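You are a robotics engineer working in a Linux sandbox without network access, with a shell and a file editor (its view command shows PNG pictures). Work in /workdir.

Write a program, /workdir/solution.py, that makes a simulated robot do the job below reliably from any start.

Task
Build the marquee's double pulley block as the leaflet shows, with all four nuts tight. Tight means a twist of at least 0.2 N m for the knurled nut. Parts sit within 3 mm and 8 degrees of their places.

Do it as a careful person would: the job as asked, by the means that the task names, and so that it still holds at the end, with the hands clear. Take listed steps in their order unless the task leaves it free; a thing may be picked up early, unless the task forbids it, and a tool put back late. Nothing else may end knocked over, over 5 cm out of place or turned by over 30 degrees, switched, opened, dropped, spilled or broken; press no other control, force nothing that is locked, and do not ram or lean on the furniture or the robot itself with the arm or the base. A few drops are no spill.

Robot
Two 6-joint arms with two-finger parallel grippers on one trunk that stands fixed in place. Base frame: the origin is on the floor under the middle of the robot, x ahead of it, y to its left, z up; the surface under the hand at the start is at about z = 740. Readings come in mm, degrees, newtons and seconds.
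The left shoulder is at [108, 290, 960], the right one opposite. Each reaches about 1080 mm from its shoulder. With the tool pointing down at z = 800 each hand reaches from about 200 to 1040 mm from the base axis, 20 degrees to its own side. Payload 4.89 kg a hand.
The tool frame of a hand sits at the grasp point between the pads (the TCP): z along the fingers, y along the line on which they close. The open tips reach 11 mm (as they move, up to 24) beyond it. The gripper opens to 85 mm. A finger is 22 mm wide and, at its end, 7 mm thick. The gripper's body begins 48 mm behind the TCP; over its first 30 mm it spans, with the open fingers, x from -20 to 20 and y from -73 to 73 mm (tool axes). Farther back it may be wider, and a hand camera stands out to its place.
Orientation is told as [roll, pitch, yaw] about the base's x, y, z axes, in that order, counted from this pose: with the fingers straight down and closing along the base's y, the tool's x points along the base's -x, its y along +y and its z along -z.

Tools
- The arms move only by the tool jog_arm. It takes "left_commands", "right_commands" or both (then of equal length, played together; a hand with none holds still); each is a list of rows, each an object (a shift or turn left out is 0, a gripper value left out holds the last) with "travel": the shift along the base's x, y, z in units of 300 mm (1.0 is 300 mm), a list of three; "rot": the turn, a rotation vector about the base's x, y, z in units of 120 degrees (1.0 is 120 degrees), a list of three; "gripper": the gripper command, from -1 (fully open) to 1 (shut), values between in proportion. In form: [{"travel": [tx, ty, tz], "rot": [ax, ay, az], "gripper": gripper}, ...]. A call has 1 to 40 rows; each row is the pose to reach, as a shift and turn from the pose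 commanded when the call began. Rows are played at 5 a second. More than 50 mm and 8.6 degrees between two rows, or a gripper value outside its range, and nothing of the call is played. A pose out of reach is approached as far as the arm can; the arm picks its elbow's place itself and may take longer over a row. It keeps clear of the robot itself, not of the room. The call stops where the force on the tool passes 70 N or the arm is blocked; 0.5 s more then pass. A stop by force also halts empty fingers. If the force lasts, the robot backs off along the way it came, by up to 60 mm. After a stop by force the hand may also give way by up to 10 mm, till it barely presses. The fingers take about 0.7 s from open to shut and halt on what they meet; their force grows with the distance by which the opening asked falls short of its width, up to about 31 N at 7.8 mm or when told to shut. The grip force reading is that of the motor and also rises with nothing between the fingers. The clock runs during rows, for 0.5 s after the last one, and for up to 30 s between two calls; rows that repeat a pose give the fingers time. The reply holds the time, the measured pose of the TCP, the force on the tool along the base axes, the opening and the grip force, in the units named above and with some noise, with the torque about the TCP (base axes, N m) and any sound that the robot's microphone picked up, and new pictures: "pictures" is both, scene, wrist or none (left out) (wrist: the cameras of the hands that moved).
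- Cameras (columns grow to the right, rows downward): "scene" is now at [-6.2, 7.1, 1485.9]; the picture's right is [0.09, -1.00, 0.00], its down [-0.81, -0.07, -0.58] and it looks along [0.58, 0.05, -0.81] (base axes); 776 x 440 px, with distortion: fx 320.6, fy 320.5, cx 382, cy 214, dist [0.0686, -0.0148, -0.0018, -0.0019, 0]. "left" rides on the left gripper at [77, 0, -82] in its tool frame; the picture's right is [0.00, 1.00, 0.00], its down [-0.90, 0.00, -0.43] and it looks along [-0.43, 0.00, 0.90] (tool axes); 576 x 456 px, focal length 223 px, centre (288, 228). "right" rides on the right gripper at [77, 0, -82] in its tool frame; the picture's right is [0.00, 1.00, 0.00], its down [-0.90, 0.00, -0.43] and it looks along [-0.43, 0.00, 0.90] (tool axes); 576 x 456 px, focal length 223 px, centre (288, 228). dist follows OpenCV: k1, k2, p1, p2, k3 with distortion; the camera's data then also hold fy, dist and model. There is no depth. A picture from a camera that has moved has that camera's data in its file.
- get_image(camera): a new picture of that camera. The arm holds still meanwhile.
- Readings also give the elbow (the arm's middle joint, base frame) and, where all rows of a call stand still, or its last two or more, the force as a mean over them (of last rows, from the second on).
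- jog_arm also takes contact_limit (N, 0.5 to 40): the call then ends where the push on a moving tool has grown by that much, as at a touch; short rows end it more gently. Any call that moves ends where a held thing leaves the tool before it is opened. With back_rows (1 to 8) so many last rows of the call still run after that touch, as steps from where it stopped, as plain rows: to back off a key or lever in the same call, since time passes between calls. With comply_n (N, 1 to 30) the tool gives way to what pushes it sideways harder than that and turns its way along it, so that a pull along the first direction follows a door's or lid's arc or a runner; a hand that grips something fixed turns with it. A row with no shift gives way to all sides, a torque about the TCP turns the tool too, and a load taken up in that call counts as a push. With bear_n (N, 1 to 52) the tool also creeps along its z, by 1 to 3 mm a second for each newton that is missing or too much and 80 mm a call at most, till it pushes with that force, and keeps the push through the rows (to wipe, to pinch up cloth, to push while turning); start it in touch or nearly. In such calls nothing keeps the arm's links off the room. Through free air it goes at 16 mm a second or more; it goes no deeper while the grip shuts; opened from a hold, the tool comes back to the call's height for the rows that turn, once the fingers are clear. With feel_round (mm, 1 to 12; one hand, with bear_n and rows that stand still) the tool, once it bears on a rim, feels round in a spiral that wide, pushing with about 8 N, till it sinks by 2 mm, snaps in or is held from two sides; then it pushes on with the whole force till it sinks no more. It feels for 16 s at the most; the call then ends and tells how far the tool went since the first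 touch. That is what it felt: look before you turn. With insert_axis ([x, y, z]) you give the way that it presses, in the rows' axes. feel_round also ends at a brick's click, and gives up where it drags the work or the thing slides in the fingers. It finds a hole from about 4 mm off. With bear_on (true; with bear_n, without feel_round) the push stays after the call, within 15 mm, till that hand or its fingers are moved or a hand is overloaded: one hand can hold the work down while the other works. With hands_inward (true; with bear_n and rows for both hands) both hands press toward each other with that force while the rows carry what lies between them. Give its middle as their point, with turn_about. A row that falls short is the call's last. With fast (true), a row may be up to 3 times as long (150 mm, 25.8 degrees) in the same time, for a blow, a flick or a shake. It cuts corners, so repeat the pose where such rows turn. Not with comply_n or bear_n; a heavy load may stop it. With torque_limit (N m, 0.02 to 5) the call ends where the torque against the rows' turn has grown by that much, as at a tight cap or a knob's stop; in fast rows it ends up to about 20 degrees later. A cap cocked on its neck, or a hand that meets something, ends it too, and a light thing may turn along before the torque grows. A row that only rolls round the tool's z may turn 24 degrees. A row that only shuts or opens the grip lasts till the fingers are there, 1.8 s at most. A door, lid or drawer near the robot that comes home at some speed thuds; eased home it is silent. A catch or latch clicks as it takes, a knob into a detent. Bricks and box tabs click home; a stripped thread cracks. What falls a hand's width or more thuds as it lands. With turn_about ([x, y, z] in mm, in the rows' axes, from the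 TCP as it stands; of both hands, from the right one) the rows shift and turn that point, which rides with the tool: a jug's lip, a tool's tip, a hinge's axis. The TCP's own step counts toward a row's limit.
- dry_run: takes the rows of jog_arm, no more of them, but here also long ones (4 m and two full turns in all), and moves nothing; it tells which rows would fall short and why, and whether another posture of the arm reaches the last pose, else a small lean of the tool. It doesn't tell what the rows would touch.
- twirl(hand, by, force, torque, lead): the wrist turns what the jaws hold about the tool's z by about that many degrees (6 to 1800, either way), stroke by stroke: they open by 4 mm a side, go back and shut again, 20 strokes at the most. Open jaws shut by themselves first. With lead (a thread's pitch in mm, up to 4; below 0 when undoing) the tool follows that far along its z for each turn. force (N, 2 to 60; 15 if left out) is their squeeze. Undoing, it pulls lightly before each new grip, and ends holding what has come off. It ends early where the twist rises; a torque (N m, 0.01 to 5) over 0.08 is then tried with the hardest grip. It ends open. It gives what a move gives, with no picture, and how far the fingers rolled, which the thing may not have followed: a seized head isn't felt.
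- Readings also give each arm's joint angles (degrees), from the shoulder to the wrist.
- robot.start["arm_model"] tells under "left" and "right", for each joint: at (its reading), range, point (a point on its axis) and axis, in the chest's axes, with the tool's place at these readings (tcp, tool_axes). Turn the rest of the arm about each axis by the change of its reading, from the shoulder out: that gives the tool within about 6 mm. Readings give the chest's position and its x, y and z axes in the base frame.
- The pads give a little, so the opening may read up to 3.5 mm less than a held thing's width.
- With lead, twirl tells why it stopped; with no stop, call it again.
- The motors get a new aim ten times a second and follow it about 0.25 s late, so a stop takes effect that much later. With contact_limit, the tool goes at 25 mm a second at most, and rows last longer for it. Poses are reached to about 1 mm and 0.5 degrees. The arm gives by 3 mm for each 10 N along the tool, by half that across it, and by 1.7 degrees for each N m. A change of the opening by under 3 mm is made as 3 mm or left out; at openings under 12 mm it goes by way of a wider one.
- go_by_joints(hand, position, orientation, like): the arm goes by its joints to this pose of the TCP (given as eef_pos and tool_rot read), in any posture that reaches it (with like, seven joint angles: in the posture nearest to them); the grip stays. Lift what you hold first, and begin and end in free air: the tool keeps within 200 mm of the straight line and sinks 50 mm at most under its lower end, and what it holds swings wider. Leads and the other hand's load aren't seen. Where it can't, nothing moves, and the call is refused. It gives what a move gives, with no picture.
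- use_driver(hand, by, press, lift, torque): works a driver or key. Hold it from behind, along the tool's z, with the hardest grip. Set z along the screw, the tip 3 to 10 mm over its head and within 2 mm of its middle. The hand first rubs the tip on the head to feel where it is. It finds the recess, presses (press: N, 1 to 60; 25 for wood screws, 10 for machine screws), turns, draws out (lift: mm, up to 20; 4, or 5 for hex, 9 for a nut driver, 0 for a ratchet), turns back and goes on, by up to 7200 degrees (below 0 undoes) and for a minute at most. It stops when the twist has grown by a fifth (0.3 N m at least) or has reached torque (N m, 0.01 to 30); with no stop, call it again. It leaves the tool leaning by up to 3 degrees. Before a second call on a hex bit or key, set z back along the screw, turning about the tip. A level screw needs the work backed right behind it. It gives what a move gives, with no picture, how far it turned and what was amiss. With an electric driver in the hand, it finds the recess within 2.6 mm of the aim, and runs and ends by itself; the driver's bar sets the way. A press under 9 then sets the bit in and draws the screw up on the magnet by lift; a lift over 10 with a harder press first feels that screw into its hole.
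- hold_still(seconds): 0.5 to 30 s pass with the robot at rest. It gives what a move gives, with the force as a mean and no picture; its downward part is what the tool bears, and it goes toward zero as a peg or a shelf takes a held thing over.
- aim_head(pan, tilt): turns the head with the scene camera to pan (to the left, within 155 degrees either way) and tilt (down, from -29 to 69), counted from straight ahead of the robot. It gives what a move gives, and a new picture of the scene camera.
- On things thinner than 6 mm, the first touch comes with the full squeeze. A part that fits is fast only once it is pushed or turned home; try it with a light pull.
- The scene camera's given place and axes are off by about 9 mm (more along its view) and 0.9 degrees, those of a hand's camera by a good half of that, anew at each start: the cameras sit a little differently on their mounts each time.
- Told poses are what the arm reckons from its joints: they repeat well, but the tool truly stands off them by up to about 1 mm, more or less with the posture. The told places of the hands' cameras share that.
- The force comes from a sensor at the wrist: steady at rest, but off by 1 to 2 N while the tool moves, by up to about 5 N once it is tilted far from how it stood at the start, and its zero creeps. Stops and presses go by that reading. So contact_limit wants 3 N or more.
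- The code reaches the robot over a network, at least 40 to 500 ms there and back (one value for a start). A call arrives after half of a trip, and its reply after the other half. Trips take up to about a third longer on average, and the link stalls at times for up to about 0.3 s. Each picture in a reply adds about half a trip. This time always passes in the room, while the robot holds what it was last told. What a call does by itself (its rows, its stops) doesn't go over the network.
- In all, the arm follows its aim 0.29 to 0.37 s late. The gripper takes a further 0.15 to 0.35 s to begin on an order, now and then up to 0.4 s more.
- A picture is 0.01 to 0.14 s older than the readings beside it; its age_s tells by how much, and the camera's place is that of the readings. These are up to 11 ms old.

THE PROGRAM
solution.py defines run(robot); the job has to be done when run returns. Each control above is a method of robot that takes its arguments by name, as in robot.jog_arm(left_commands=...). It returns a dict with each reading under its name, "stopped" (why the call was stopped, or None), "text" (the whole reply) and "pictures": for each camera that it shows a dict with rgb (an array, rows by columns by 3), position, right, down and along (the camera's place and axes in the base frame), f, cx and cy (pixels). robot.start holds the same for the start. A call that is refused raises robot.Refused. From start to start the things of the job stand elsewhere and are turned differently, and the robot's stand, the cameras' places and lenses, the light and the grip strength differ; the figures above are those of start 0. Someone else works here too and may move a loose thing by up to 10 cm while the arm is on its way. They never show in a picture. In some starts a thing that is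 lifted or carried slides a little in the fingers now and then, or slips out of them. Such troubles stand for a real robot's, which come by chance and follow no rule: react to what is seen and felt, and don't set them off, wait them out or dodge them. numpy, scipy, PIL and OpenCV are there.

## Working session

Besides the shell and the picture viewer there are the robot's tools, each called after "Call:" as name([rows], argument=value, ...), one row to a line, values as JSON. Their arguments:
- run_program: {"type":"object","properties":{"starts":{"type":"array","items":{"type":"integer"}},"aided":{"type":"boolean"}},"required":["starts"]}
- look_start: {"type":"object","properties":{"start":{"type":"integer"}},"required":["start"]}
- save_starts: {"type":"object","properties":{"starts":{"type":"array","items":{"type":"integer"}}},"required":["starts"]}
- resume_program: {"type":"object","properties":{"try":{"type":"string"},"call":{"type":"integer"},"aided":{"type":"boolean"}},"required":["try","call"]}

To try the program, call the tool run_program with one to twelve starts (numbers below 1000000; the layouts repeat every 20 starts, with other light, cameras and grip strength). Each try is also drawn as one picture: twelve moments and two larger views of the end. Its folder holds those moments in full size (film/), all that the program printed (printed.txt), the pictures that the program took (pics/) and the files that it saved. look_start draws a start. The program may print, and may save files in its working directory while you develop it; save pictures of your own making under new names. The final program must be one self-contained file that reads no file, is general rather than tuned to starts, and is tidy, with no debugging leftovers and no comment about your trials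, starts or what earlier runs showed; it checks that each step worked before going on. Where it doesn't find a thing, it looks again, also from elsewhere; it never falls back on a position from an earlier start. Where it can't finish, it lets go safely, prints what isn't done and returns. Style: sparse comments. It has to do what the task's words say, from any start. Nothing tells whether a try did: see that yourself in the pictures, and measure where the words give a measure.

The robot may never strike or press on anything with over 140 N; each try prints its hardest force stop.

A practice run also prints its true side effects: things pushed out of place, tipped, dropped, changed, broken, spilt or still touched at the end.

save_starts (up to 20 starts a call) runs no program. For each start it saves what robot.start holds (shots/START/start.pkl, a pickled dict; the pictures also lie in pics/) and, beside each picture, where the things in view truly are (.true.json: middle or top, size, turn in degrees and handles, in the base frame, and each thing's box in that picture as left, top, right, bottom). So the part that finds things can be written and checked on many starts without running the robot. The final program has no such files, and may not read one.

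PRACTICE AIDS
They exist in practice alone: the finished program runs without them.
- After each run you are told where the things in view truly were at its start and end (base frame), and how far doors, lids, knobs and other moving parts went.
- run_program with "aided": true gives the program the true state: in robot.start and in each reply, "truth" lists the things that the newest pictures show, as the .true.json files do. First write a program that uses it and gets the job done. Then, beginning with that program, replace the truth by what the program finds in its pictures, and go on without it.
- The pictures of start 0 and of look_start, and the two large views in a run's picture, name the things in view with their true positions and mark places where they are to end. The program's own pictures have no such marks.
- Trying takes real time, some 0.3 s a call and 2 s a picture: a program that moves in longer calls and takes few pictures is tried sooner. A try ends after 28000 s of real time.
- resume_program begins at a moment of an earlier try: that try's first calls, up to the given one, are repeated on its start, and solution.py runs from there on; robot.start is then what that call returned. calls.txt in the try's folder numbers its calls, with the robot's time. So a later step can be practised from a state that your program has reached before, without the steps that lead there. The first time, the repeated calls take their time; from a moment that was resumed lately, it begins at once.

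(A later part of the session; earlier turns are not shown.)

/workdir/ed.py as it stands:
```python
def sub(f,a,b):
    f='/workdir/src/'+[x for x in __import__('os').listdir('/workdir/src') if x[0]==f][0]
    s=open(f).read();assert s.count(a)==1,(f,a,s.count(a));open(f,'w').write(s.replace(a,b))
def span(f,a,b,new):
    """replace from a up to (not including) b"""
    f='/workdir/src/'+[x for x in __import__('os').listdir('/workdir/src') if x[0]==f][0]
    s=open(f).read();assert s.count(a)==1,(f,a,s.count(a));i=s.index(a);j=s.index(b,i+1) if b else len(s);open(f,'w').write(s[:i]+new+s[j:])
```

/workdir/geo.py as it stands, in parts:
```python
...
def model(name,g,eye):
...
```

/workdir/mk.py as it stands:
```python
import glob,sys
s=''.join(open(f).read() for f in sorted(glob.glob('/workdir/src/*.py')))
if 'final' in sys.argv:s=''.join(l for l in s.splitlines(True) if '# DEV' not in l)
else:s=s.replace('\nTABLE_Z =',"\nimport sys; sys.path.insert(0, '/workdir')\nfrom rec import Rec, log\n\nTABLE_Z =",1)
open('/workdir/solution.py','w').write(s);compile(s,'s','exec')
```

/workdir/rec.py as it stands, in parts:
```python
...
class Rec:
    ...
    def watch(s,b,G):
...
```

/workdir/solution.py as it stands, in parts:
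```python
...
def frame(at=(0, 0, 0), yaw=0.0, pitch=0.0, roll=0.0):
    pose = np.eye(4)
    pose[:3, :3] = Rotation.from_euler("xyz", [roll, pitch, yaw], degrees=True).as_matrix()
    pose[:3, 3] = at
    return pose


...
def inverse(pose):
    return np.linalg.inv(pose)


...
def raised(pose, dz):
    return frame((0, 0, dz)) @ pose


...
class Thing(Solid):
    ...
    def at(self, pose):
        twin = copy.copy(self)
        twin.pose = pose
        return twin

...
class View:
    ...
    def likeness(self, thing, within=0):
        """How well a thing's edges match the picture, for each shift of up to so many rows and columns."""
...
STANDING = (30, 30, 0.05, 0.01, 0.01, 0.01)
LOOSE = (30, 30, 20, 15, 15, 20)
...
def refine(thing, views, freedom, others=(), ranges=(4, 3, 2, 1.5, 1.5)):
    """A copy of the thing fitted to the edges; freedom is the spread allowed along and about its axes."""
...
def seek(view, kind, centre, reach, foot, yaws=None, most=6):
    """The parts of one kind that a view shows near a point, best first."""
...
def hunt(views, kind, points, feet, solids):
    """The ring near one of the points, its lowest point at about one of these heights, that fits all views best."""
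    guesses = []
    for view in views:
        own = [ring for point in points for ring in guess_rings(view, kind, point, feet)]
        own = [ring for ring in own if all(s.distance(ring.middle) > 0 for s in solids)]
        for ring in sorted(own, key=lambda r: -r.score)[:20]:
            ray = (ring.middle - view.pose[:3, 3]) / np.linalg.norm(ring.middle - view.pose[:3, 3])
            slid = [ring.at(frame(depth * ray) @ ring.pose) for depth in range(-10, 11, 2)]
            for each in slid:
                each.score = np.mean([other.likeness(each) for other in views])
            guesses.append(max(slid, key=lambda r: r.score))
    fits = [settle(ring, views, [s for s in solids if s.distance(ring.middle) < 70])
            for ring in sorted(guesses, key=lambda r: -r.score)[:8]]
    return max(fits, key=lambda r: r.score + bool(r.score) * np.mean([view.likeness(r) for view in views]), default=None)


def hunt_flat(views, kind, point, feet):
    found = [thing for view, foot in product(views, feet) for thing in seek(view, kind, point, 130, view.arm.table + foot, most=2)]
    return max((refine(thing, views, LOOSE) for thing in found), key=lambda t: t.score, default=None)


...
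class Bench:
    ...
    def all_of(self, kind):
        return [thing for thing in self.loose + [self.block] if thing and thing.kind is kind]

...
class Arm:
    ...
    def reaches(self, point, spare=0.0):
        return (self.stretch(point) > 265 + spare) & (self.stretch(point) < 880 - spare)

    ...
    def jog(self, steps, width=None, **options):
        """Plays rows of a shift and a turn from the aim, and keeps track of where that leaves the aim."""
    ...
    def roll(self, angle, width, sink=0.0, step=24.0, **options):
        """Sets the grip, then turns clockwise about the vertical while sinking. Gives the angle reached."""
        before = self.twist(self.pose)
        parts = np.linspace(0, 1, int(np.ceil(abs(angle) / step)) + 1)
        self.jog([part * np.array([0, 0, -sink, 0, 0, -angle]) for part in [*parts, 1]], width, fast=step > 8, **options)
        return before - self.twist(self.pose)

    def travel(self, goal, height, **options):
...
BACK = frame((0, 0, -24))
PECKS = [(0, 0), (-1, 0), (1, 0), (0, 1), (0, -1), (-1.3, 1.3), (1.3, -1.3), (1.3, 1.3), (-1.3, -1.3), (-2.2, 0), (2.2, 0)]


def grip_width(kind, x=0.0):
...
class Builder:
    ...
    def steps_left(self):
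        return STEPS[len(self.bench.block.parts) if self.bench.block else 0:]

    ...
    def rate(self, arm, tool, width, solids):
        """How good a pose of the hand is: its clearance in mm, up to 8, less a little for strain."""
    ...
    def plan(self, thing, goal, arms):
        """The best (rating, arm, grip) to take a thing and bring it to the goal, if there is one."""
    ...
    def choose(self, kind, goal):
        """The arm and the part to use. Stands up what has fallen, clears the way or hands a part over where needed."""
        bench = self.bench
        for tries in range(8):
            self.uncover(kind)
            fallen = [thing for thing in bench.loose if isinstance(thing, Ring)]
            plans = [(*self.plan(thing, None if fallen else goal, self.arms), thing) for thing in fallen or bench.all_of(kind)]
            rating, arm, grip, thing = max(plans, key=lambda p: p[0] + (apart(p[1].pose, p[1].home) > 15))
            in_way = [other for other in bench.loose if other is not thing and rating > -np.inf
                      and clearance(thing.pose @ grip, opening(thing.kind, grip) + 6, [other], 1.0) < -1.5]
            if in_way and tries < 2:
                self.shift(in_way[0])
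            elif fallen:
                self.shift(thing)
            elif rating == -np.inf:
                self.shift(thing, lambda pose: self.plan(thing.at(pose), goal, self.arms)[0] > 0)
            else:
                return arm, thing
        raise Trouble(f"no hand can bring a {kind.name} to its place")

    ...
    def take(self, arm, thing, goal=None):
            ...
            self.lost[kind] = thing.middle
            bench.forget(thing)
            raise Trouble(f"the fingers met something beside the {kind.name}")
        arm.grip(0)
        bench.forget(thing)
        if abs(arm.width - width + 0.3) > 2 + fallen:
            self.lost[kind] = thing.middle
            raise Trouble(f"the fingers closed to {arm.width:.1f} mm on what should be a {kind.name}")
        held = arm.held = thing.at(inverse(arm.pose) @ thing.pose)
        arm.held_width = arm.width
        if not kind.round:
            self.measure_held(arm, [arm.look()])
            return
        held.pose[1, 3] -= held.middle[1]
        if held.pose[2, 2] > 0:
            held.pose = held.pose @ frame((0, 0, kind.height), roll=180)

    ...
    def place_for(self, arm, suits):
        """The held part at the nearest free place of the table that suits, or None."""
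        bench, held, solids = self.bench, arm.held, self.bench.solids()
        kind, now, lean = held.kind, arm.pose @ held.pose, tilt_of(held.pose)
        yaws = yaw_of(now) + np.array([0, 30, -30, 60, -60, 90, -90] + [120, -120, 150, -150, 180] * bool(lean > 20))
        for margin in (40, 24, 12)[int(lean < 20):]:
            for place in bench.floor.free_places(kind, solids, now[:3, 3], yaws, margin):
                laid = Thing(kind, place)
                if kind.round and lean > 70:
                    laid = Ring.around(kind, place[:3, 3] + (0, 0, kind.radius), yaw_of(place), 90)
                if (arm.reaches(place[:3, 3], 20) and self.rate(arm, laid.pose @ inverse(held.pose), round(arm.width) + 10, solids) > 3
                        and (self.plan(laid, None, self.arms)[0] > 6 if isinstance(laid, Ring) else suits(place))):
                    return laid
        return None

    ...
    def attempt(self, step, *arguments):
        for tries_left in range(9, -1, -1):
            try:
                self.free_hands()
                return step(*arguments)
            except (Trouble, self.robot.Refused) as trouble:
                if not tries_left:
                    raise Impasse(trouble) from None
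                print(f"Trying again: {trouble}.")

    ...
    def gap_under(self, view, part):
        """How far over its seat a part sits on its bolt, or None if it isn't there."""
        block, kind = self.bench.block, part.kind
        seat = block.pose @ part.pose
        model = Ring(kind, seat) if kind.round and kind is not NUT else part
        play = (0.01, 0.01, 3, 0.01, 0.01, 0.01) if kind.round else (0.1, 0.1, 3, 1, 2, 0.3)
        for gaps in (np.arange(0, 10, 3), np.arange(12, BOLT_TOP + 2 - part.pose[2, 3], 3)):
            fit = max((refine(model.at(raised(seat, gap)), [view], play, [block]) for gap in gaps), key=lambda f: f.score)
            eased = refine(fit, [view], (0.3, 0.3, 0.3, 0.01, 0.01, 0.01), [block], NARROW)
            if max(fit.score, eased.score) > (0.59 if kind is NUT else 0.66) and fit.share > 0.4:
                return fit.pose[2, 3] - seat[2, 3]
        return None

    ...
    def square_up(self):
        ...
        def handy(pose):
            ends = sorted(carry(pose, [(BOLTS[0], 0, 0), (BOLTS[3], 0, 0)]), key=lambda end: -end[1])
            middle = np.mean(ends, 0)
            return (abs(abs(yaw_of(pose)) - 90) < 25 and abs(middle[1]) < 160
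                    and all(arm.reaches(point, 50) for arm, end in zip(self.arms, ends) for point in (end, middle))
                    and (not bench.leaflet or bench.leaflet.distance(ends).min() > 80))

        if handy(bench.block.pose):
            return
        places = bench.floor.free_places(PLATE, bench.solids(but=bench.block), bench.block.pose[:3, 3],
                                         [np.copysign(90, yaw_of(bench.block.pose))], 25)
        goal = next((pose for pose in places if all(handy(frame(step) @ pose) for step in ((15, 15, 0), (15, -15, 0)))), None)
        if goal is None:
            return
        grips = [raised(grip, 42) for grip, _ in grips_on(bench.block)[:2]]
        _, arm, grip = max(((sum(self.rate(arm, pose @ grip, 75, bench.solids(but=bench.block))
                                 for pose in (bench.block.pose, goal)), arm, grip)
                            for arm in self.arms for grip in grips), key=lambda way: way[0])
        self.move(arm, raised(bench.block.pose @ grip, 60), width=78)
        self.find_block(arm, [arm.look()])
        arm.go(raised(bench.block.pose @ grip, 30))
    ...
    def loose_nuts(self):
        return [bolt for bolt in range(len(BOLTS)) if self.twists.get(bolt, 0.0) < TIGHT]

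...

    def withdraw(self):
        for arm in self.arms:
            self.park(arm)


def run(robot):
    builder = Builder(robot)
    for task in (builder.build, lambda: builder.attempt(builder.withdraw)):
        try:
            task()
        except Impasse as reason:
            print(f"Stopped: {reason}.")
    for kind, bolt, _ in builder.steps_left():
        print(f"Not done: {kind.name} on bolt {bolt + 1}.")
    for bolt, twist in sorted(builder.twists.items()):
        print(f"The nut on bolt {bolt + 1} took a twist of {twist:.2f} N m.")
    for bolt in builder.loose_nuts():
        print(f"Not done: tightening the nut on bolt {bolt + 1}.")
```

```bash
cd /workdir && grep -nE "^(EXAMINE|TROUBLE|plans|=====|found|held)" runs/024_start53/log.txt | sed -n 28,110p | cut -c1-190; echo; grep -nE "^(EXAMINE|TROUBLE|plans|=====|found|held)" runs/024_start43/log.txt | sed -n 24,62p | cut -c1-190
```

```text
175:plans [(5.2, 'left', array([581.02, 124.48, 739.72])), (5.3, 'left', array([573.9 ,  16.99, 739.72])), (5.3, 'left', array([394.33, 250.24, 739.72]))]
178:found spacer [574.66  16.56 739.72  -0.     0.     0.  ] 0.92 1.0
181:found spacer [574.81  16.7  739.72  -0.    -0.    -0.  ] 0.95 1.0
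185:TROUBLE the spacer left the fingers
188:===== spacer [109.   0.  12.]
212:EXAMINE spacer [462.28 208.78 880.  ] [464.82 229.72 760.91] 17.08 0.24
225:EXAMINE spacer [381.09  15.91 880.  ] [379.7   16.54 749.67] 90.0 0.87
226:plans [(11.1, 'left', array([372.57,  20.88, 749.67]))]
229:found spacer [372.57  20.88 749.67  24.54  87.55 -24.54] 0.92 1.0
241:plans [(5.2, 'left', array([581.82, 124.46, 739.72])), (5.3, 'left', array([394.58, 250.16, 739.72])), (5.3, 'left', array([400.,  16., 740.]))]
244:found spacer [394.51 250.08 739.72  -0.     0.    -0.  ] 0.95 1.0
247:found spacer [394.56 249.69 739.72  -0.    -0.    -0.  ] 0.87 1.0
253:held [  0.07  -0.01 -26.48  -0.12  -0.19  10.  ] + [ 0.8   0.05 -0.    0.    0.   -0.  ] q 1.0 0.73
265:===== eye plate [ 0.   0.  28.7]
266:plans [(4.0, 'right', array([ 582.62, -212.49,  754.43]))]
270:found eye plate [ 582.05 -212.27  755.17   -1.12    0.53  -75.26] 1.0 1.0
273:found eye plate [ 582.32 -212.18  755.45   -0.72    0.03  -75.28] 0.94 0.88
277:held [ -0.3    0.28 -12.74  -0.05   0.11  -0.18] + [ 0.15 -0.49  0.17  0.19  0.1   0.  ] q 0.89 0.72
284:held [ -0.14  -0.21 -12.58   0.14   0.21  -0.18] + [ 2.65  0.39 -2.96  0.87  3.59  0.15] q 0.86 0.89 0.74
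299:===== large sheave [ 0.   0.  32.7]
300:plans [(7.4, 'left', array([455.48, 246.08, 739.73]))]
304:found large sheave [455.65 245.72 739.72   0.     0.    -0.  ] 0.97 1.0
307:found large sheave [455.51 245.9  739.73  -0.    -0.     0.  ] 0.97 1.0
313:held [  0.07   0.01 -22.57   0.1   -0.01  10.  ] + [-0.26  0.3   0.01 -0.   -0.   -0.  ] q 0.92 0.8
328:===== small sheave [57.   0.  32.7]
329:plans [(6.0, 'left', array([674.21, 212.1 , 739.72]))]
332:found small sheave [674.84 212.15 739.72   0.     0.    -0.  ] 0.95 1.0
335:found small sheave [674.34 212.25 739.72   0.     0.     0.  ] 0.97 1.0
341:held [  0.31   0.01 -25.28   0.1   -0.01   9.9 ] + [ 0.4   0.3   0.01 -0.   -0.   -0.  ] q 0.69 0.8
356:===== spacer [-55.    0.   32.7]
357:plans [(5.1, 'left', array([581.84, 124.1 , 739.72])), (5.2, 'left', array([399.96,  15.51, 739.72]))]
360:found spacer [400.52  15.85 739.72  -0.     0.    -0.  ] 0.95 1.0
363:found spacer [400.37  16.24 739.72   0.     0.     0.  ] 0.95 1.0
367:TROUBLE the spacer left the fingers
370:===== spacer [-55.    0.   32.7]
394:EXAMINE spacer [455.28  73.9  880.  ] [455.3   74.64 748.07] 0.0 0.98
395:plans [(5.1, 'left', array([582.23, 124.3 , 739.72])), (5.2, 'left', array([455.34,  74.16, 739.72]))]
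398:found spacer [455.35  74.68 739.72  -0.     0.    -0.  ] 0.95 1.0
401:found spacer [455.52  74.42 739.72  -0.     0.     0.  ] 0.98 1.0
405:TROUBLE the spacer left the fingers
409:===== spacer [-55.    0.   32.7]
433:EXAMINE spacer [445.76  81.13 880.  ] [445.03  80.63 748.07] 0.0 0.97
434:plans [(5.1, 'left', array([581.56, 124.22, 739.72])), (5.2, 'left', array([444.98,  80.87, 739.72]))]
437:found spacer [445.22  80.96 739.72  -0.     0.    -0.  ] 0.95 1.0
440:found spacer [445.08  80.72 739.72  -0.     0.     0.  ] 0.93 1.0
446:held [  0.22   0.01 -26.78   0.07  -0.12  29.9 ] + [ 0.4  -0.12  0.   -0.   -0.    0.  ] q 0.95 0.73
459:===== spacer [109.    0.   32.7]
460:plans [(5.2, 'left', array([581.56, 124.22, 739.72]))]
463:found spacer [581.79 124.1  739.72   0.    -0.     0.  ] 0.97 1.0
466:found spacer [581.95 124.47 739.72  -0.    -0.    -0.  ] 0.92 1.0
473:held [  0.04  -0.03 -27.38  -0.24   0.06  80.2 ] + [ 0.28 -1.13 -0.    0.    0.    0.  ] q 1.0 0.73
486:===== drilled cheek [ 0.   0.  49.4]
487:plans [(9.8, 'left', array([701.27,  74.6 , 740.83]))]
491:found drilled cheek [701.88  74.43 741.39   0.42   0.17 -90.11] 1.0 1.0
494:found drilled cheek [702.33  74.36 740.5    0.18   0.04 -90.1 ] 0.99 1.0
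498:held [ -8.27   0.09 -20.9   -0.21   0.14   0.1 ] + [-0.04 -0.1   0.04 -0.05 -0.04 -0.38] q 0.96 0.96
505:held [ -8.31  -0.01 -20.86  -0.26   0.1   -0.29] + [ 0.18  0.15 -0.05 -0.   -0.09 -0.03] q 0.91 0.91 0.96
517:===== knurled nut [ 0.   0.  61.4]
518:plans [(5.6, 'left', array([461.94, -32.16, 739.72])), (5.6, 'left', array([368.41, -97.82, 739.73])), (5.6, 'left', array([366.64, -43.78, 739.72])), (5.6, 'left', array([ 363.07, -209.
521:found knurled nut [366.87 -43.73 739.72  -0.    -0.    -0.  ] 0.98 1.0
524:found knurled nut [367.12 -43.6  739.73  -0.    -0.     0.  ] 1.0 1.0
530:held [ -0.04  -0.01 -26.57  -0.1    0.03  40.1 ] + [-0.15  0.52  0.    0.   -0.    0.  ] q 0.73 0.73
567:===== knurled nut [57.   0.  61.4]
568:plans [(5.7, 'left', array([461.94, -32.16, 739.72])), (5.7, 'left', array([368.28, -98.34, 739.72])), (5.7, 'left', array([ 362.69, -209.16,  739.72]))]
571:found knurled nut [ 363.14 -209.83  739.72   -0.     -0.     -0.  ] 1.0 1.0
574:found knurled nut [ 363.2  -209.46  739.73   -0.     -0.     -0.  ] 0.98 1.0
581:held [  0.01  -0.01 -26.67  -0.05   0.14  50.  ] + [ 0.89 -0.15  0.   -0.   -0.    0.  ] q 0.6 0.75
617:===== knurled nut [-55.    0.   61.4]
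618:plans [(5.6, 'left', array([462.46, -32.62, 739.72])), (5.6, 'left', array([368.97, -98.83, 739.72]))]
621:found knurled nut [368.55 -98.58 739.72  -0.    -0.     0.  ] 1.0 1.0
624:found knurled nut [368.54 -98.29 739.73  -0.    -0.     0.  ] 1.0 1.0
630:held [ -0.02  -0.01 -26.48  -0.14  -0.05  49.8 ] + [ 0.28 -0.34  0.   -0.    0.    0.  ] q 0.93 0.77
666:===== knurled nut [109.    0.   61.4]
667:plans [(5.6, 'left', array([462.22, -32.48, 739.72]))]
670:found knurled nut [462.22 -32.1  739.72  -0.    -0.    -0.  ] 0.93 1.0
673:found knurled nut [462.07 -32.59 739.73  -0.    -0.    -0.  ] 1.0 1.0
680:held [  0.38  -0.   -26.67  -0.    -0.    40.1 ] + [-0.77  0.94 -0.    0.    0.    0.  ] q 0.65 0.77
717:===== tighten 3
786:===== tighten 0

147:found spacer [374.11  78.17 739.78  -0.     0.     0.  ] 0.97 1.0
154:held [ -0.12  -0.01 -26.83  -0.18  -0.27  30.  ] + [ 0.66 -0.03 -0.    0.    0.    0.  ] q 0.7 0.73
166:===== spacer [109.   0.  12.]
167:plans [(5.3, 'left', array([339.17, -46.51, 739.78])), (5.3, 'left', array([591.3 ,  59.22, 739.78])), (5.2, 'right', array([325.6 , 329.7 , 739.78]))]
170:found spacer [591.19  59.15 739.78  -0.     0.    -0.  ] 0.97 1.0
173:found spacer [591.4   59.77 739.78  -0.    -0.    -0.  ] 0.98 1.0
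177:TROUBLE the spacer left the fingers
180:===== spacer [109.   0.  12.]
203:EXAMINE spacer [532.02  40.84 880.  ] [530.18  40.86 748.13] 0.0 0.97
204:plans [(5.3, 'left', array([339.17, -46.51, 739.78])), (5.2, 'right', array([325.6 , 329.7 , 739.78])), (5.3, 'left', array([530.74,  41.25, 739.78]))]
207:found spacer [529.92  41.04 739.78  -0.     0.     0.  ] 0.97 1.0
210:found spacer [529.84  41.02 739.78  -0.    -0.     0.  ] 0.98 1.0
216:held [ -0.18   0.01 -27.53   0.05  -0.31  20.1 ] + [ 0.18  0.15  0.    0.    0.   -0.  ] q 1.0 0.72
228:===== eye plate [ 0.   0.  28.7]
229:plans [(6.3, 'right', array([ 613.24, -138.42,  755.97]))]
233:found eye plate [ 613.49 -138.28  755.64   -0.6     1.43 -101.68] 1.0 1.0
236:found eye plate [ 613.36 -138.52  755.57    0.38   -0.02 -101.63] 0.94 0.96
241:held [  0.28   0.36 -12.73  -0.07   0.03 179.97] + [-0.29  0.3   0.21 -0.14  0.08 -0.05] q 0.91 0.72
243:TROUBLE the eye plate left the fingers
247:===== eye plate [ 0.   0.  28.7]
271:EXAMINE eye plate [ 595.56 -252.02  880.  ] [ 612.15 -145.5   758.16] 0.18 0.99
272:plans [(7.1, 'right', array([ 614.01, -138.41,  755.6 ]))]
275:found eye plate [ 613.86 -138.12  755.76   -0.1     0.8  -101.71] 1.0 1.0
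278:found eye plate [ 614.05 -138.58  755.66    0.34    0.06 -101.68] 0.95 0.96
282:held [  -0.01   -0.02  -12.84    0.11   -0.07 -179.88] + [-0.48 -0.12 -0.14 -0.15  0.13 -0.02] q 0.9 0.72
288:held [   0.47    0.1   -12.98    0.31    0.16 -179.9 ] + [-0.26  0.15 -0.35  0.16 -0.08 -0.01] q 0.85 0.88 0.73
303:===== large sheave [ 0.   0.  32.7]
304:plans [(7.5, 'left', array([626.24, 235.34, 739.78]))]
308:found large sheave [626.16 234.98 739.78   0.    -0.     0.  ] 0.97 1.0
311:found large sheave [626.18 235.21 739.78  -0.    -0.     0.  ] 0.98 1.0
317:held [ -0.17   0.   -23.02  -0.02  -0.2   10.2 ] + [-0.19  0.18  0.01 -0.   -0.    0.  ] q 0.94 0.8
332:===== small sheave [57.   0.  32.7]
333:plans [(6.3, 'left', array([385.08, 480.49, 739.78]))]
336:found small sheave [384.87 480.28 739.77  -0.     0.     0.  ] 0.95 1.0
339:found small sheave [384.87 480.24 739.77  -0.     0.     0.  ] 0.9 1.0
345:held [  0.25  -0.01 -25.53  -0.07  -0.12 -30.  ] + [-0.51 -0.03  0.01  0.   -0.   -0.  ] q 0.88 0.8
360:===== spacer [-55.    0.   32.7]
361:plans [(5.2, 'right', array([339.17, -46.51, 739.78])), (5.1, 'right', array([325.44, 328.92, 739.78]))]
365:found spacer [339.38 -45.86 740.06  -0.     0.    -0.  ] 0.97 1.0
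```

```bash
cd /workdir && python - <<'E'
from ed import *
sub('c','''    return max(fits, key=lambda r: r.score + bool(r.score) * np.mean([view.likeness(r) for view in views]), default=None)
''','''    return max(fits, key=lambda r: r.score and r.score + np.mean([view.likeness(r) for view in views]), default=None)
''')
sub('c','''    found = [thing for view, foot in product(views, feet) for thing in seek(view, kind, point, 130, view.arm.table + foot, most=2)]
''','''    found = [thing for view, foot in product(views, feet)
             for thing in seek(view, kind, point, 130, view.arm.table + foot, most=2)]
''')
sub('e','''        """Sets the grip, then turns clockwise about the vertical while sinking. Gives the angle reached."""
        before = self.twist(self.pose)
        parts = np.linspace(0, 1, int(np.ceil(abs(angle) / step)) + 1)
        self.jog([part * np.array([0, 0, -sink, 0, 0, -angle]) for part in [*parts, 1]], width, fast=step > 8, **options)
        return before - self.twist(self.pose)
''','''        """Sets the grip, then turns clockwise about the vertical while sinking."""
        parts = np.linspace(0, 1, int(np.ceil(abs(angle) / step)) + 1)
        self.jog(np.outer([*parts, 1], (0, 0, -sink, 0, 0, -angle)), width, fast=step > 8, **options)
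''')
sub('f','''PECKS = [(0, 0), (-1, 0), (1, 0), (0, 1), (0, -1), (-1.3, 1.3), (1.3, -1.3), (1.3, 1.3), (-1.3, -1.3), (-2.2, 0), (2.2, 0)]
''','''PECKS = [(0, 0), (-1, 0), (1, 0), (0, 1), (0, -1),
         (-1.3, 1.3), (1.3, -1.3), (1.3, 1.3), (-1.3, -1.3), (-2.2, 0), (2.2, 0)]
''')
sub('f','''            plans = [(*self.plan(thing, None if fallen else goal, self.arms), thing) for thing in fallen or bench.all_of(kind)]
''','''            plans = [(*self.plan(thing, None if fallen else goal, self.arms), thing)
                     for thing in fallen or bench.all_of(kind)]
''')
sub('f','''        held = arm.held
        fits = [refine(held.at(view.tool @ held.pose), [view], STANDING if held.kind.round else LOOSE) for view in views]
''','''        held, freedom = arm.held, STANDING if arm.held.kind.round else LOOSE
        fits = [refine(held.at(view.tool @ held.pose), [view], freedom) for view in views]
''')
sub('f','''                if (arm.reaches(place[:3, 3], 20) and self.rate(arm, laid.pose @ inverse(held.pose), round(arm.width) + 10, solids) > 3
''','''                if (arm.reaches(place[:3, 3], 20)
                        and self.rate(arm, laid.pose @ inverse(held.pose), round(arm.width) + 10, solids) > 3
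''')
sub('f','''            fit = max((refine(model.at(raised(seat, gap)), [view], play, [block]) for gap in gaps), key=lambda f: f.score)
''','''            fits = [refine(model.at(raised(seat, gap)), [view], play, [block]) for gap in gaps]
            fit = max(fits, key=lambda f: f.score)
''')
sub('f','''        goal = next((pose for pose in places if all(handy(frame(step) @ pose) for step in ((15, 15, 0), (15, -15, 0)))), None)
''','''        goal = next((pose for pose in places if all(handy(frame((15, y, 0)) @ pose) for y in (15, -15))), None)
''')
sub('f','''            except (Trouble, self.robot.Refused) as trouble:''','''            except (Trouble, self.robot.Refused, np.linalg.LinAlgError) as trouble:''')
span('f','''    def withdraw(self):''',None,'''    def withdraw(self):
        for arm in self.arms:
            self.attempt(self.park, arm)

    def report(self):
        for bolt, twist in sorted(self.twists.items()):
            print(f"The nut on bolt {bolt + 1} took a twist of {twist:.2f} N m.")
        for kind, bolt, _ in self.steps_left():
            print(f"Not done: {kind.name} on bolt {bolt + 1}.")
        for bolt in self.loose_nuts():
            print(f"Not done: tightening the nut on bolt {bolt + 1}.")


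def run(robot):
    robot = Rec(robot)  # DEV
    builder = Builder(robot)
    robot.watch(builder, globals())  # DEV
    for task in (builder.build, builder.withdraw):
        try:
            task()
        except Impasse as reason:
            print(f"Stopped: {reason}.")
    builder.report()
''')
E
grep -n "= arm.roll\|return arm.roll\|arm.roll(.*) *[<>]" src/*.py; python mk.py final && awk 'length>120{print FNR": "length": "$0}' solution.py; grep -n "log(\|Rec\|open(\|truth" solution.py; sed -n 1,30p solution.py | head -30
```

```text
318:        r, g, b = np.moveaxis(np.log((self.read(self.rgb, self.project(points)) + 4) / (self.table + 4)), -1, 0)
"""Builds the double pulley block of the leaflet. Units: mm, degrees, N, N m."""
import copy
from functools import cached_property, lru_cache
from itertools import product

import cv2
import numpy as np
from scipy import fft, ndimage
from scipy.spatial.transform import Rotation

TABLE_Z = 740.0
BOLTS = (-55.0, 0.0, 57.0, 109.0)
BOLT_R, BOLT_TOP = 3.9, 77.0
DOWN = np.diag([-1.0, 1.0, -1.0, 1.0])
CAMERA_AT = np.array([77.0, 0.0, -82.0])
OPPONENT = np.array([[0.3, 0.5, 0.2], [1, -1, 0], [0.5, 0.5, -1]], np.float32)


# ---------------------------------------------------------------- geometry

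def frame(at=(0, 0, 0), yaw=0.0, pitch=0.0, roll=0.0):
    pose = np.eye(4)
    pose[:3, :3] = Rotation.from_euler("xyz", [roll, pitch, yaw], degrees=True).as_matrix()
    pose[:3, 3] = at
    return pose


def nudge(step):
    pose = frame(step[:3])
    pose[:3, :3] = Rotation.from_rotvec(step[3:], degrees=True).as_matrix()
```

Call:
run_program(starts=[114,115,116,117,118,119,120,121])

```text
start 114: the program ran to its end; ended at 1470 s after 683 calls; force stops 0; side effects: none; picture: runs/025_start114/film.png
truly, at the start (base frame, mm): bolted cheek middle [603.0, 56.0, 779.0], turned -90.0 degrees; axle sleeve middle [691.0, 31.0, 758.0], turned -143.0 degrees; axle sleeve middle [543.0, -63.0, 758.0], turned 30.0 degrees; large sheave middle [518.0, 221.0, 748.0], turned -154.0 degrees; small sheave middle [662.0, 337.0, 748.0], turned -136.0 degrees; spacer middle [774.0, 205.0, 748.0], turned 116.0 degrees; spacer middle [696.0, -9.0, 748.0], turned -141.0 degrees; large sheave middle [503.0, 106.0, 748.0], turned -78.0 degrees; small sheave middle [486.0, 316.0, 748.0], turned 41.0 degrees; spacer middle [474.0, -117.0, 748.0], turned 121.0 degrees; spacer middle [676.0, 163.0, 748.0], turned -121.0 degrees; eye plate middle [706.0, -229.0, 758.0], turned -69.0 degrees; drilled cheek middle [588.0, -426.0, 746.0], turned 155.0 degrees; knurled nut middle [600.0, -88.0, 747.0], turned 147.0 degrees; knurled nut middle [403.0, 127.0, 747.0], turned 135.0 degrees; knurled nut middle [409.0, -72.0, 747.0], turned -166.0 degrees
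truly, at the end (base frame, mm): bolted cheek middle [605.0, 56.0, 779.0], turned -104.0 degrees; large sheave middle [612.0, 81.0, 781.0], turned -168.0 degrees; small sheave middle [598.0, 26.0, 781.0], turned 160.0 degrees; spacer middle [586.0, -24.0, 781.0], turned 135.0 degrees; large sheave middle [612.0, 82.0, 760.0], turned -92.0 degrees; small sheave middle [597.0, 26.0, 760.0], turned -23.0 degrees; spacer middle [586.0, -24.0, 760.0], turned 145.0 degrees; eye plate middle [610.0, 76.0, 771.0], turned -104.0 degrees; drilled cheek middle [606.0, 56.0, 796.0], turned -104.0 degrees; knurled nut middle [586.0, -25.0, 809.0], turned 81.0 degrees; knurled nut middle [612.0, 81.0, 809.0], turned 104.0 degrees; knurled nut middle [624.0, 135.0, 809.0], turned -107.0 degrees; knurled nut middle [598.0, 26.0, 809.0], turned -133.0 degrees
Trying again: the knurled nut doesn't sit in the fingers as it should.
Trying again: the fingers met something beside the block.
Trying again: the fingers met something beside the block.
The nut on bolt 1 took a twist of 0.22 N m.
The nut on bolt 2 took a twist of 0.26 N m.
The nut on bolt 3 took a twist of 0.26 N m.
The nut on bolt 4 took a twist of 0.28 N m.

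start 115: the program ran to its end; ended at 1112 s after 533 calls; force stops 0; side effects: none; picture: runs/025_start115/film.png
truly, at the start (base frame, mm): bolted cheek middle [628.0, 204.0, 779.0], turned 159.0 degrees; axle sleeve middle [479.0, 217.0, 758.0], turned -179.0 degrees; axle sleeve middle [462.0, 328.0, 758.0], turned 130.0 degrees; large sheave middle [751.0, 377.0, 748.0], turned 145.0 degrees; small sheave middle [532.0, 357.0, 748.0], turned -67.0 degrees; spacer middle [513.0, -74.0, 748.0], turned 154.0 degrees; spacer middle [667.0, 91.0, 748.0], turned -84.0 degrees; large sheave middle [427.0, 239.0, 748.0], turned -178.0 degrees; small sheave middle [527.0, 75.0, 748.0], turned -6.0 degrees; spacer middle [486.0, -26.0, 748.0], turned -177.0 degrees; spacer middle [557.0, -208.0, 749.0], turned 9.0 degrees; eye plate middle [714.0, -246.0, 758.0], turned -107.0 degrees; drilled cheek middle [549.0, -181.0, 759.0], turned -178.0 degrees; knurled nut middle [690.0, -19.0, 747.0], turned -116.0 degrees; knurled nut middle [526.0, -327.0, 747.0], turned -162.0 degrees; knurled nut middle [451.0, 134.0, 747.0], turned 88.0 degrees
truly, at the end (base frame, mm): bolted cheek middle [641.0, 139.0, 779.0], turned 90.0 degrees; large sheave middle [641.0, 113.0, 760.0], turned 55.0 degrees; small sheave middle [640.0, 170.0, 760.0], turned -158.0 degrees; large sheave middle [640.0, 113.0, 781.0], turned 112.0 degrees; small sheave middle [641.0, 170.0, 781.0], turned -67.0 degrees; eye plate middle [640.0, 119.0, 771.0], turned 90.0 degrees; drilled cheek middle [641.0, 139.0, 796.0], turned 90.0 degrees; knurled nut middle [640.0, 58.0, 809.0], turned 160.0 degrees; knurled nut middle [641.0, 222.0, 809.0], turned -47.0 degrees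; knurled nut middle [640.0, 113.0, 809.0], turned 19.0 degrees; knurled nut middle [641.0, 170.0, 809.0], turned 63.0 degrees
Trying again: the spacer is no longer where it was seen.
The nut on bolt 1 took a twist of 0.30 N m.
The nut on bolt 2 took a twist of 0.33 N m.
The nut on bolt 3 took a twist of 0.30 N m.
The nut on bolt 4 took a twist of 0.30 N m.

start 116: the program ran to its end; ended at 1006 s after 476 calls; force stops 0; side effects: none; picture: runs/025_start116/film.png
truly, at the start (base frame, mm): bolted cheek middle [677.0, 90.0, 779.0], turned 72.0 degrees; axle sleeve middle [619.0, 321.0, 758.0], turned 126.0 degrees; axle sleeve middle [573.0, 135.0, 758.0], turned 0.0 degrees; large sheave middle [488.0, 217.0, 748.0], turned -30.0 degrees; small sheave middle [430.0, 348.0, 748.0], turned -5.0 degrees; spacer middle [432.0, -123.0, 748.0], turned -10.0 degrees; spacer middle [369.0, 87.0, 748.0], turned 122.0 degrees; large sheave middle [573.0, 428.0, 748.0], turned -155.0 degrees; small sheave middle [504.0, 125.0, 748.0], turned 118.0 degrees; spacer middle [384.0, 254.0, 748.0], turned -131.0 degrees; spacer middle [390.0, -18.0, 748.0], turned -77.0 degrees; eye plate middle [708.0, -192.0, 758.0], turned -94.0 degrees; drilled cheek middle [504.0, -271.0, 746.0], turned -85.0 degrees; knurled nut middle [378.0, -227.0, 747.0], turned -16.0 degrees; knurled nut middle [571.0, 4.0, 747.0], turned 6.0 degrees; knurled nut middle [374.0, 147.0, 747.0], turned 76.0 degrees
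truly, at the end (base frame, mm): bolted cheek middle [675.0, 85.0, 779.0], turned 66.0 degrees; large sheave middle [665.0, 62.0, 781.0], turned -64.0 degrees; spacer middle [642.0, 12.0, 781.0], turned -85.0 degrees; large sheave middle [664.0, 61.0, 760.0], turned 131.0 degrees; eye plate middle [667.0, 66.0, 771.0], turned 66.0 degrees; drilled cheek middle [676.0, 85.0, 796.0], turned 66.0 degrees; knurled nut middle [709.0, 161.0, 809.0], turned 83.0 degrees; knurled nut middle [688.0, 114.0, 809.0], turned 38.0 degrees; knurled nut middle [642.0, 11.0, 809.0], turned -33.0 degrees; knurled nut middle [665.0, 62.0, 809.0], turned -123.0 degrees
The nut on bolt 1 took a twist of 0.31 N m.
The nut on bolt 2 took a twist of 0.29 N m.
The nut on bolt 3 took a twist of 0.29 N m.
The nut on bolt 4 took a twist of 0.29 N m.

start 117: the program ran to its end; ended at 1200 s after 489 calls; force stops 0; side effects: none; picture: runs/025_start117/film.png
truly, at the start (base frame, mm): bolted cheek middle [701.0, 47.0, 779.0], turned -32.0 degrees; axle sleeve middle [413.0, -73.0, 758.0], turned 58.0 degrees; axle sleeve middle [622.0, 431.0, 758.0], turned 173.0 degrees; large sheave middle [705.0, 364.0, 748.0], turned 33.0 degrees; small sheave middle [471.0, 221.0, 748.0], turned 158.0 degrees; spacer middle [707.0, 260.0, 748.0], turned -159.0 degrees; spacer middle [458.0, 287.0, 748.0], turned 169.0 degrees; large sheave middle [634.0, 207.0, 748.0], turned 40.0 degrees; small sheave middle [474.0, 103.0, 748.0], turned -50.0 degrees; spacer middle [542.0, 139.0, 748.0], turned -89.0 degrees; spacer middle [427.0, -236.0, 748.0], turned 1.0 degrees; eye plate middle [731.0, -226.0, 758.0], turned -81.0 degrees; drilled cheek middle [542.0, -100.0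, 756.0], turned 180.0 degrees; knurled nut middle [492.0, -169.0, 747.0], turned 151.0 degrees; knurled nut middle [394.0, -31.0, 747.0], turned 104.0 degrees; knurled nut middle [414.0, -379.0, 747.0], turned 152.0 degrees
truly, at the end (base frame, mm): bolted cheek middle [691.0, 39.0, 779.0], turned -92.0 degrees; large sheave middle [692.0, 64.0, 781.0], turned -59.0 degrees; small sheave middle [690.0, 8.0, 760.0], turned 86.0 degrees; spacer middle [688.0, -44.0, 760.0], turned 108.0 degrees; large sheave middle [692.0, 65.0, 760.0], turned -32.0 degrees; small sheave middle [690.0, 7.0, 781.0], turned -112.0 degrees; spacer middle [688.0, -44.0, 781.0], turned -162.0 degrees; eye plate middle [692.0, 60.0, 771.0], turned -92.0 degrees; drilled cheek middle [691.0, 39.0, 796.0], turned -92.0 degrees; knurled nut middle [690.0, 8.0, 809.0], turned 95.0 degrees; knurled nut middle [692.0, 65.0, 809.0], turned 31.0 degrees; knurled nut middle [688.0, -44.0, 809.0], turned 62.0 degrees; knurled nut middle [694.0, 120.0, 809.0], turned 170.0 degrees
Trying again: the spacer is no longer where it was seen.
Trying again: the block isn't where it was.
The nut on bolt 1 took a twist of 0.39 N m.
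The nut on bolt 2 took a twist of 0.41 N m.
The nut on bolt 3 took a twist of 0.39 N m.
The nut on bolt 4 took a twist of 0.40 N m.

start 118: the program ran to its end; ended at 1261 s after 650 calls; force stops 0; side effects: none; picture: runs/025_start118/film.png
truly, at the start (base frame, mm): bolted cheek middle [520.0, 68.0, 779.0], turned -83.0 degrees; axle sleeve middle [357.0, 88.0, 758.0], turned 166.0 degrees; axle sleeve middle [674.0, 414.0, 758.0], turned 6.0 degrees; large sheave middle [563.0, 365.0, 748.0], turned -151.0 degrees; small sheave middle [384.0, 342.0, 748.0], turned 163.0 degrees; spacer middle [623.0, 2.0, 748.0], turned 126.0 degrees; spacer middle [417.0, 125.0, 748.0], turned 157.0 degrees; large sheave middle [651.0, 125.0, 748.0], turned 83.0 degrees; small sheave middle [469.0, 295.0, 748.0], turned 36.0 degrees; spacer middle [443.0, 235.0, 748.0], turned 65.0 degrees; spacer middle [592.0, 43.0, 748.0], turned -172.0 degrees; eye plate middle [610.0, -149.0, 758.0], turned -91.0 degrees; drilled cheek middle [381.0, -78.0, 756.0], turned 92.0 degrees; knurled nut middle [302.0, -118.0, 747.0], turned 149.0 degrees; knurled nut middle [430.0, 180.0, 747.0], turned -83.0 degrees; knurled nut middle [704.0, -182.0, 747.0], turned -142.0 degrees
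truly, at the end (base frame, mm): bolted cheek middle [522.0, 63.0, 779.0], turned -86.0 degrees; large sheave middle [520.0, 89.0, 760.0], turned 173.0 degrees; small sheave middle [523.0, 32.0, 760.0], turned 108.0 degrees; large sheave middle [520.0, 88.0, 781.0], turned 68.0 degrees; small sheave middle [524.0, 32.0, 781.0], turned -10.0 degrees; eye plate middle [520.0, 83.0, 771.0], turned -86.0 degrees; drilled cheek middle [522.0, 63.0, 796.0], turned -86.0 degrees; knurled nut middle [524.0, 32.0, 809.0], turned 137.0 degrees; knurled nut middle [520.0, 89.0, 809.0], turned -96.0 degrees; knurled nut middle [515.0, 144.0, 809.0], turned -16.0 degrees; knurled nut middle [528.0, -20.0, 809.0], turned 66.0 degrees
Trying again: the fingers met something beside the block.
Trying again: the fingers met something beside the block.
The nut on bolt 1 took a twist of 0.22 N m.
The nut on bolt 2 took a twist of 0.21 N m.
The nut on bolt 3 took a twist of 0.23 N m.
The nut on bolt 4 took a twist of 0.23 N m.

start 119: the program ran to its end; ended at 748 s after 327 calls; force stops 0; side effects: none; picture: runs/025_start119/film.png
truly, at the start (base frame, mm): bolted cheek middle [520.0, -16.0, 779.0], turned -86.0 degrees; axle sleeve middle [312.0, 94.0, 758.0], turned 92.0 degrees; axle sleeve middle [279.0, -3.0, 758.0], turned 13.0 degrees; large sheave middle [481.0, 184.0, 748.0], turned 159.0 degrees; small sheave middle [362.0, -143.0, 748.0], turned 34.0 degrees; spacer middle [305.0, -86.0, 748.0], turned -26.0 degrees; spacer middle [302.0, 148.0, 748.0], turned 8.0 degrees; large sheave middle [617.0, -55.0, 748.0], turned 158.0 degrees; small sheave middle [439.0, -61.0, 748.0], turned 118.0 degrees; spacer middle [618.0, 18.0, 748.0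], turned -93.0 degrees; spacer middle [396.0, 84.0, 748.0], turned 72.0 degrees; eye plate middle [555.0, -263.0, 758.0], turned -79.0 degrees; drilled cheek middle [347.0, -278.0, 746.0], turned -91.0 degrees; knurled nut middle [235.0, -46.0, 747.0], turned -8.0 degrees; knurled nut middle [281.0, -312.0, 747.0], turned -47.0 degrees; knurled nut middle [264.0, -219.0, 747.0], turned 28.0 degrees
truly, at the end (base frame, mm): bolted cheek middle [519.0, -15.0, 779.0], turned -86.0 degrees; large sheave middle [517.0, 11.0, 781.0], turned 153.0 degrees; small sheave middle [521.0, -47.0, 781.0], turned 51.0 degrees; spacer middle [524.0, -99.0, 781.0], turned 12.0 degrees; spacer middle [524.0, -98.0, 760.0], turned -48.0 degrees; large sheave middle [517.0, 11.0, 760.0], turned 168.0 degrees; small sheave middle [521.0, -47.0, 760.0], turned 112.0 degrees; eye plate middle [517.0, 6.0, 771.0], turned -86.0 degrees; drilled cheek middle [519.0, -15.0, 796.0], turned -86.0 degrees; knurled nut middle [235.0, -46.0, 747.0], turned -8.0 degrees; knurled nut middle [281.0, -312.0, 747.0], turned -47.0 degrees; knurled nut middle [517.0, 11.0, 809.0], turned 93.0 degrees; knurled nut middle [379.0, -392.0, 747.0], turned -161.0 degrees; plate rest middle [512.0, -283.0, 748.0], turned -79.0 degrees
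Trying again: the large sheave doesn't sit in the fingers as it should.
Trying again: the spacer doesn't sit in the fingers as it should.
Trying again: the left hand was stopped on its way (None).
Trying again: the left hand was stopped on its way (None).
Trying again: the left hand was stopped on its way (None).
Trying again: the left hand was stopped on its way (None).
Trying again: the left hand was stopped on its way (None).
Trying again: the left hand was stopped on its way (None).
Trying again: the left hand was stopped on its way (None).
Trying again: the left hand was stopped on its way (None).
Trying again: the left hand was stopped on its way (None).
Stopped: the left hand was stopped on its way (None).
Not done: knurled nut on bolt 3.
Not done: knurled nut on bolt 1.
Not done: knurled nut on bolt 4.
Not done: tightening the nut on bolt 1.
Not done: tightening the nut on bolt 2.
Not done: tightening the nut on bolt 3.
Not done: tightening the nut on bolt 4.

start 120: the program ran to its end; ended at 1365 s after 603 calls; force stops 0; side effects: none; picture: runs/025_start120/film.png
truly, at the start (base frame, mm): bolted cheek middle [673.0, 105.0, 779.0], turned -168.0 degrees; axle sleeve middle [613.0, 302.0, 758.0], turned -6.0 degrees; axle sleeve middle [354.0, 55.0, 758.0], turned -120.0 degrees; large sheave middle [451.0, 120.0, 748.0], turned 79.0 degrees; small sheave middle [409.0, 284.0, 748.0], turned 28.0 degrees; spacer middle [757.0, 289.0, 748.0], turned 45.0 degrees; spacer middle [524.0, 160.0, 748.0], turned 23.0 degrees; large sheave middle [433.0, 405.0, 748.0], turned -89.0 degrees; small sheave middle [368.0, 161.0, 748.0], turned 121.0 degrees; spacer middle [623.0, 230.0, 748.0], turned 153.0 degrees; spacer middle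 [531.0, 85.0, 748.0], turned 106.0 degrees; eye plate middle [659.0, -202.0, 758.0], turned -93.0 degrees; drilled cheek middle [382.0, -68.0, 746.0], turned -146.0 degrees; knurled nut middle [612.0, -18.0, 747.0], turned -142.0 degrees; knurled nut middle [461.0, -236.0, 747.0], turned -84.0 degrees; knurled nut middle [357.0, -6.0, 747.0], turned 94.0 degrees
truly, at the end (base frame, mm): bolted cheek middle [690.0, 86.0, 779.0], turned -91.0 degrees; large sheave middle [690.0, 112.0, 781.0], turned 168.0 degrees; small sheave middle [689.0, 55.0, 760.0], turned 87.0 degrees; spacer middle [688.0, 3.0, 781.0], turned -108.0 degrees; large sheave middle [691.0, 112.0, 760.0], turned -40.0 degrees; small sheave middle [689.0, 55.0, 781.0], turned -160.0 degrees; spacer middle [688.0, 3.0, 760.0], turned 72.0 degrees; eye plate middle [690.0, 107.0, 771.0], turned -91.0 degrees; drilled cheek middle [690.0, 86.0, 796.0], turned -91.0 degrees; knurled nut middle [688.0, 3.0, 809.0], turned 64.0 degrees; knurled nut middle [689.0, 55.0, 809.0], turned -3.0 degrees; knurled nut middle [690.0, 112.0, 809.0], turned -178.0 degrees; knurled nut middle [691.0, 167.0, 809.0], turned 68.0 degrees
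Trying again: the block isn't where it was.
The nut on bolt 1 took a twist of 0.27 N m.
The nut on bolt 2 took a twist of 0.24 N m.
The nut on bolt 3 took a twist of 0.28 N m.
The nut on bolt 4 took a twist of 0.28 N m.

start 121: the program ran to its end; ended at 1457 s after 629 calls; force stops 0; side effects: none; picture: runs/025_start121/film.png
truly, at the start (base frame, mm): bolted cheek middle [646.0, 46.0, 779.0], turned -180.0 degrees; axle sleeve middle [550.0, 279.0, 758.0], turned 17.0 degrees; axle sleeve middle [407.0, 19.0, 758.0], turned -106.0 degrees; large sheave middle [550.0, 144.0, 748.0], turned 118.0 degrees; small sheave middle [607.0, -67.0, 748.0], turned -122.0 degrees; spacer middle [684.0, 151.0, 748.0], turned -102.0 degrees; spacer middle [467.0, -298.0, 748.0], turned -165.0 degrees; large sheave middle [491.0, 39.0, 748.0], turned -166.0 degrees; small sheave middle [466.0, 172.0, 748.0], turned -121.0 degrees; spacer middle [505.0, -220.0, 748.0], turned 166.0 degrees; spacer middle [449.0, -241.0, 748.0], turned 37.0 degrees; eye plate middle [727.0, -295.0, 758.0], turned -94.0 degrees; drilled cheek middle [502.0, -106.0, 746.0], turned 8.0 degrees; knurled nut middle [456.0, -368.0, 747.0], turned -144.0 degrees; knurled nut middle [729.0, -26.0, 747.0], turned -119.0 degrees; knurled nut middle [355.0, -146.0, 747.0], turned -89.0 degrees
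truly, at the end (base frame, mm): bolted cheek middle [675.0, 76.0, 779.0], turned 84.0 degrees; large sheave middle [672.0, 51.0, 781.0], turned 21.0 degrees; small sheave middle [678.0, 107.0, 781.0], turned 142.0 degrees; large sheave middle [672.0, 50.0, 760.0], turned 108.0 degrees; small sheave middle [678.0, 107.0, 760.0], turned 133.0 degrees; spacer middle [667.0, -4.0, 781.0], turned -8.0 degrees; eye plate middle [672.0, 55.0, 771.0], turned 83.0 degrees; drilled cheek middle [676.0, 76.0, 796.0], turned 84.0 degrees; knurled nut middle [679.0, 107.0, 809.0], turned 130.0 degrees; knurled nut middle [684.0, 159.0, 809.0], turned -150.0 degrees; knurled nut middle [672.0, 50.0, 809.0], turned -175.0 degrees; knurled nut middle [666.0, -4.0, 809.0], turned 60.0 degrees; plate rest middle [680.0, -304.0, 748.0], turned -94.0 degrees
Trying again: the spacer is no longer where it was seen.
Trying again: the block isn't where it was.
The nut on bolt 1 took a twist of 0.28 N m.
The nut on bolt 2 took a twist of 0.29 N m.
The nut on bolt 3 took a twist of 0.28 N m.
The nut on bolt 4 took a twist of 0.28 N m.
```

```bash
cd /workdir && ls runs/025_start119 && tail -22 runs/025_start119/calls.txt | cut -c1-400
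```

```text
calls.txt
film
film.png
pics
printed.txt
solution.py
306 695.9 s jog_arm
307 700.2 s jog_arm
308 704.6 s jog_arm
309 708.9 s jog_arm
310 713.2 s jog_arm
311 717.6 s jog_arm
312 720.3 s jog_arm
313 722.2 s jog_arm
314 722.5 s get_image
315 724.6 s jog_arm
316 724.9 s get_image
317 729.0 s jog_arm
318 730.5 s jog_arm
319 732.0 s jog_arm
320 733.6 s jog_arm
321 735.1 s jog_arm
322 736.6 s jog_arm
323 738.1 s jog_arm
324 739.6 s jog_arm
325 741.0 s jog_arm
326 742.5 s jog_arm
327 748.0 s jog_arm
```

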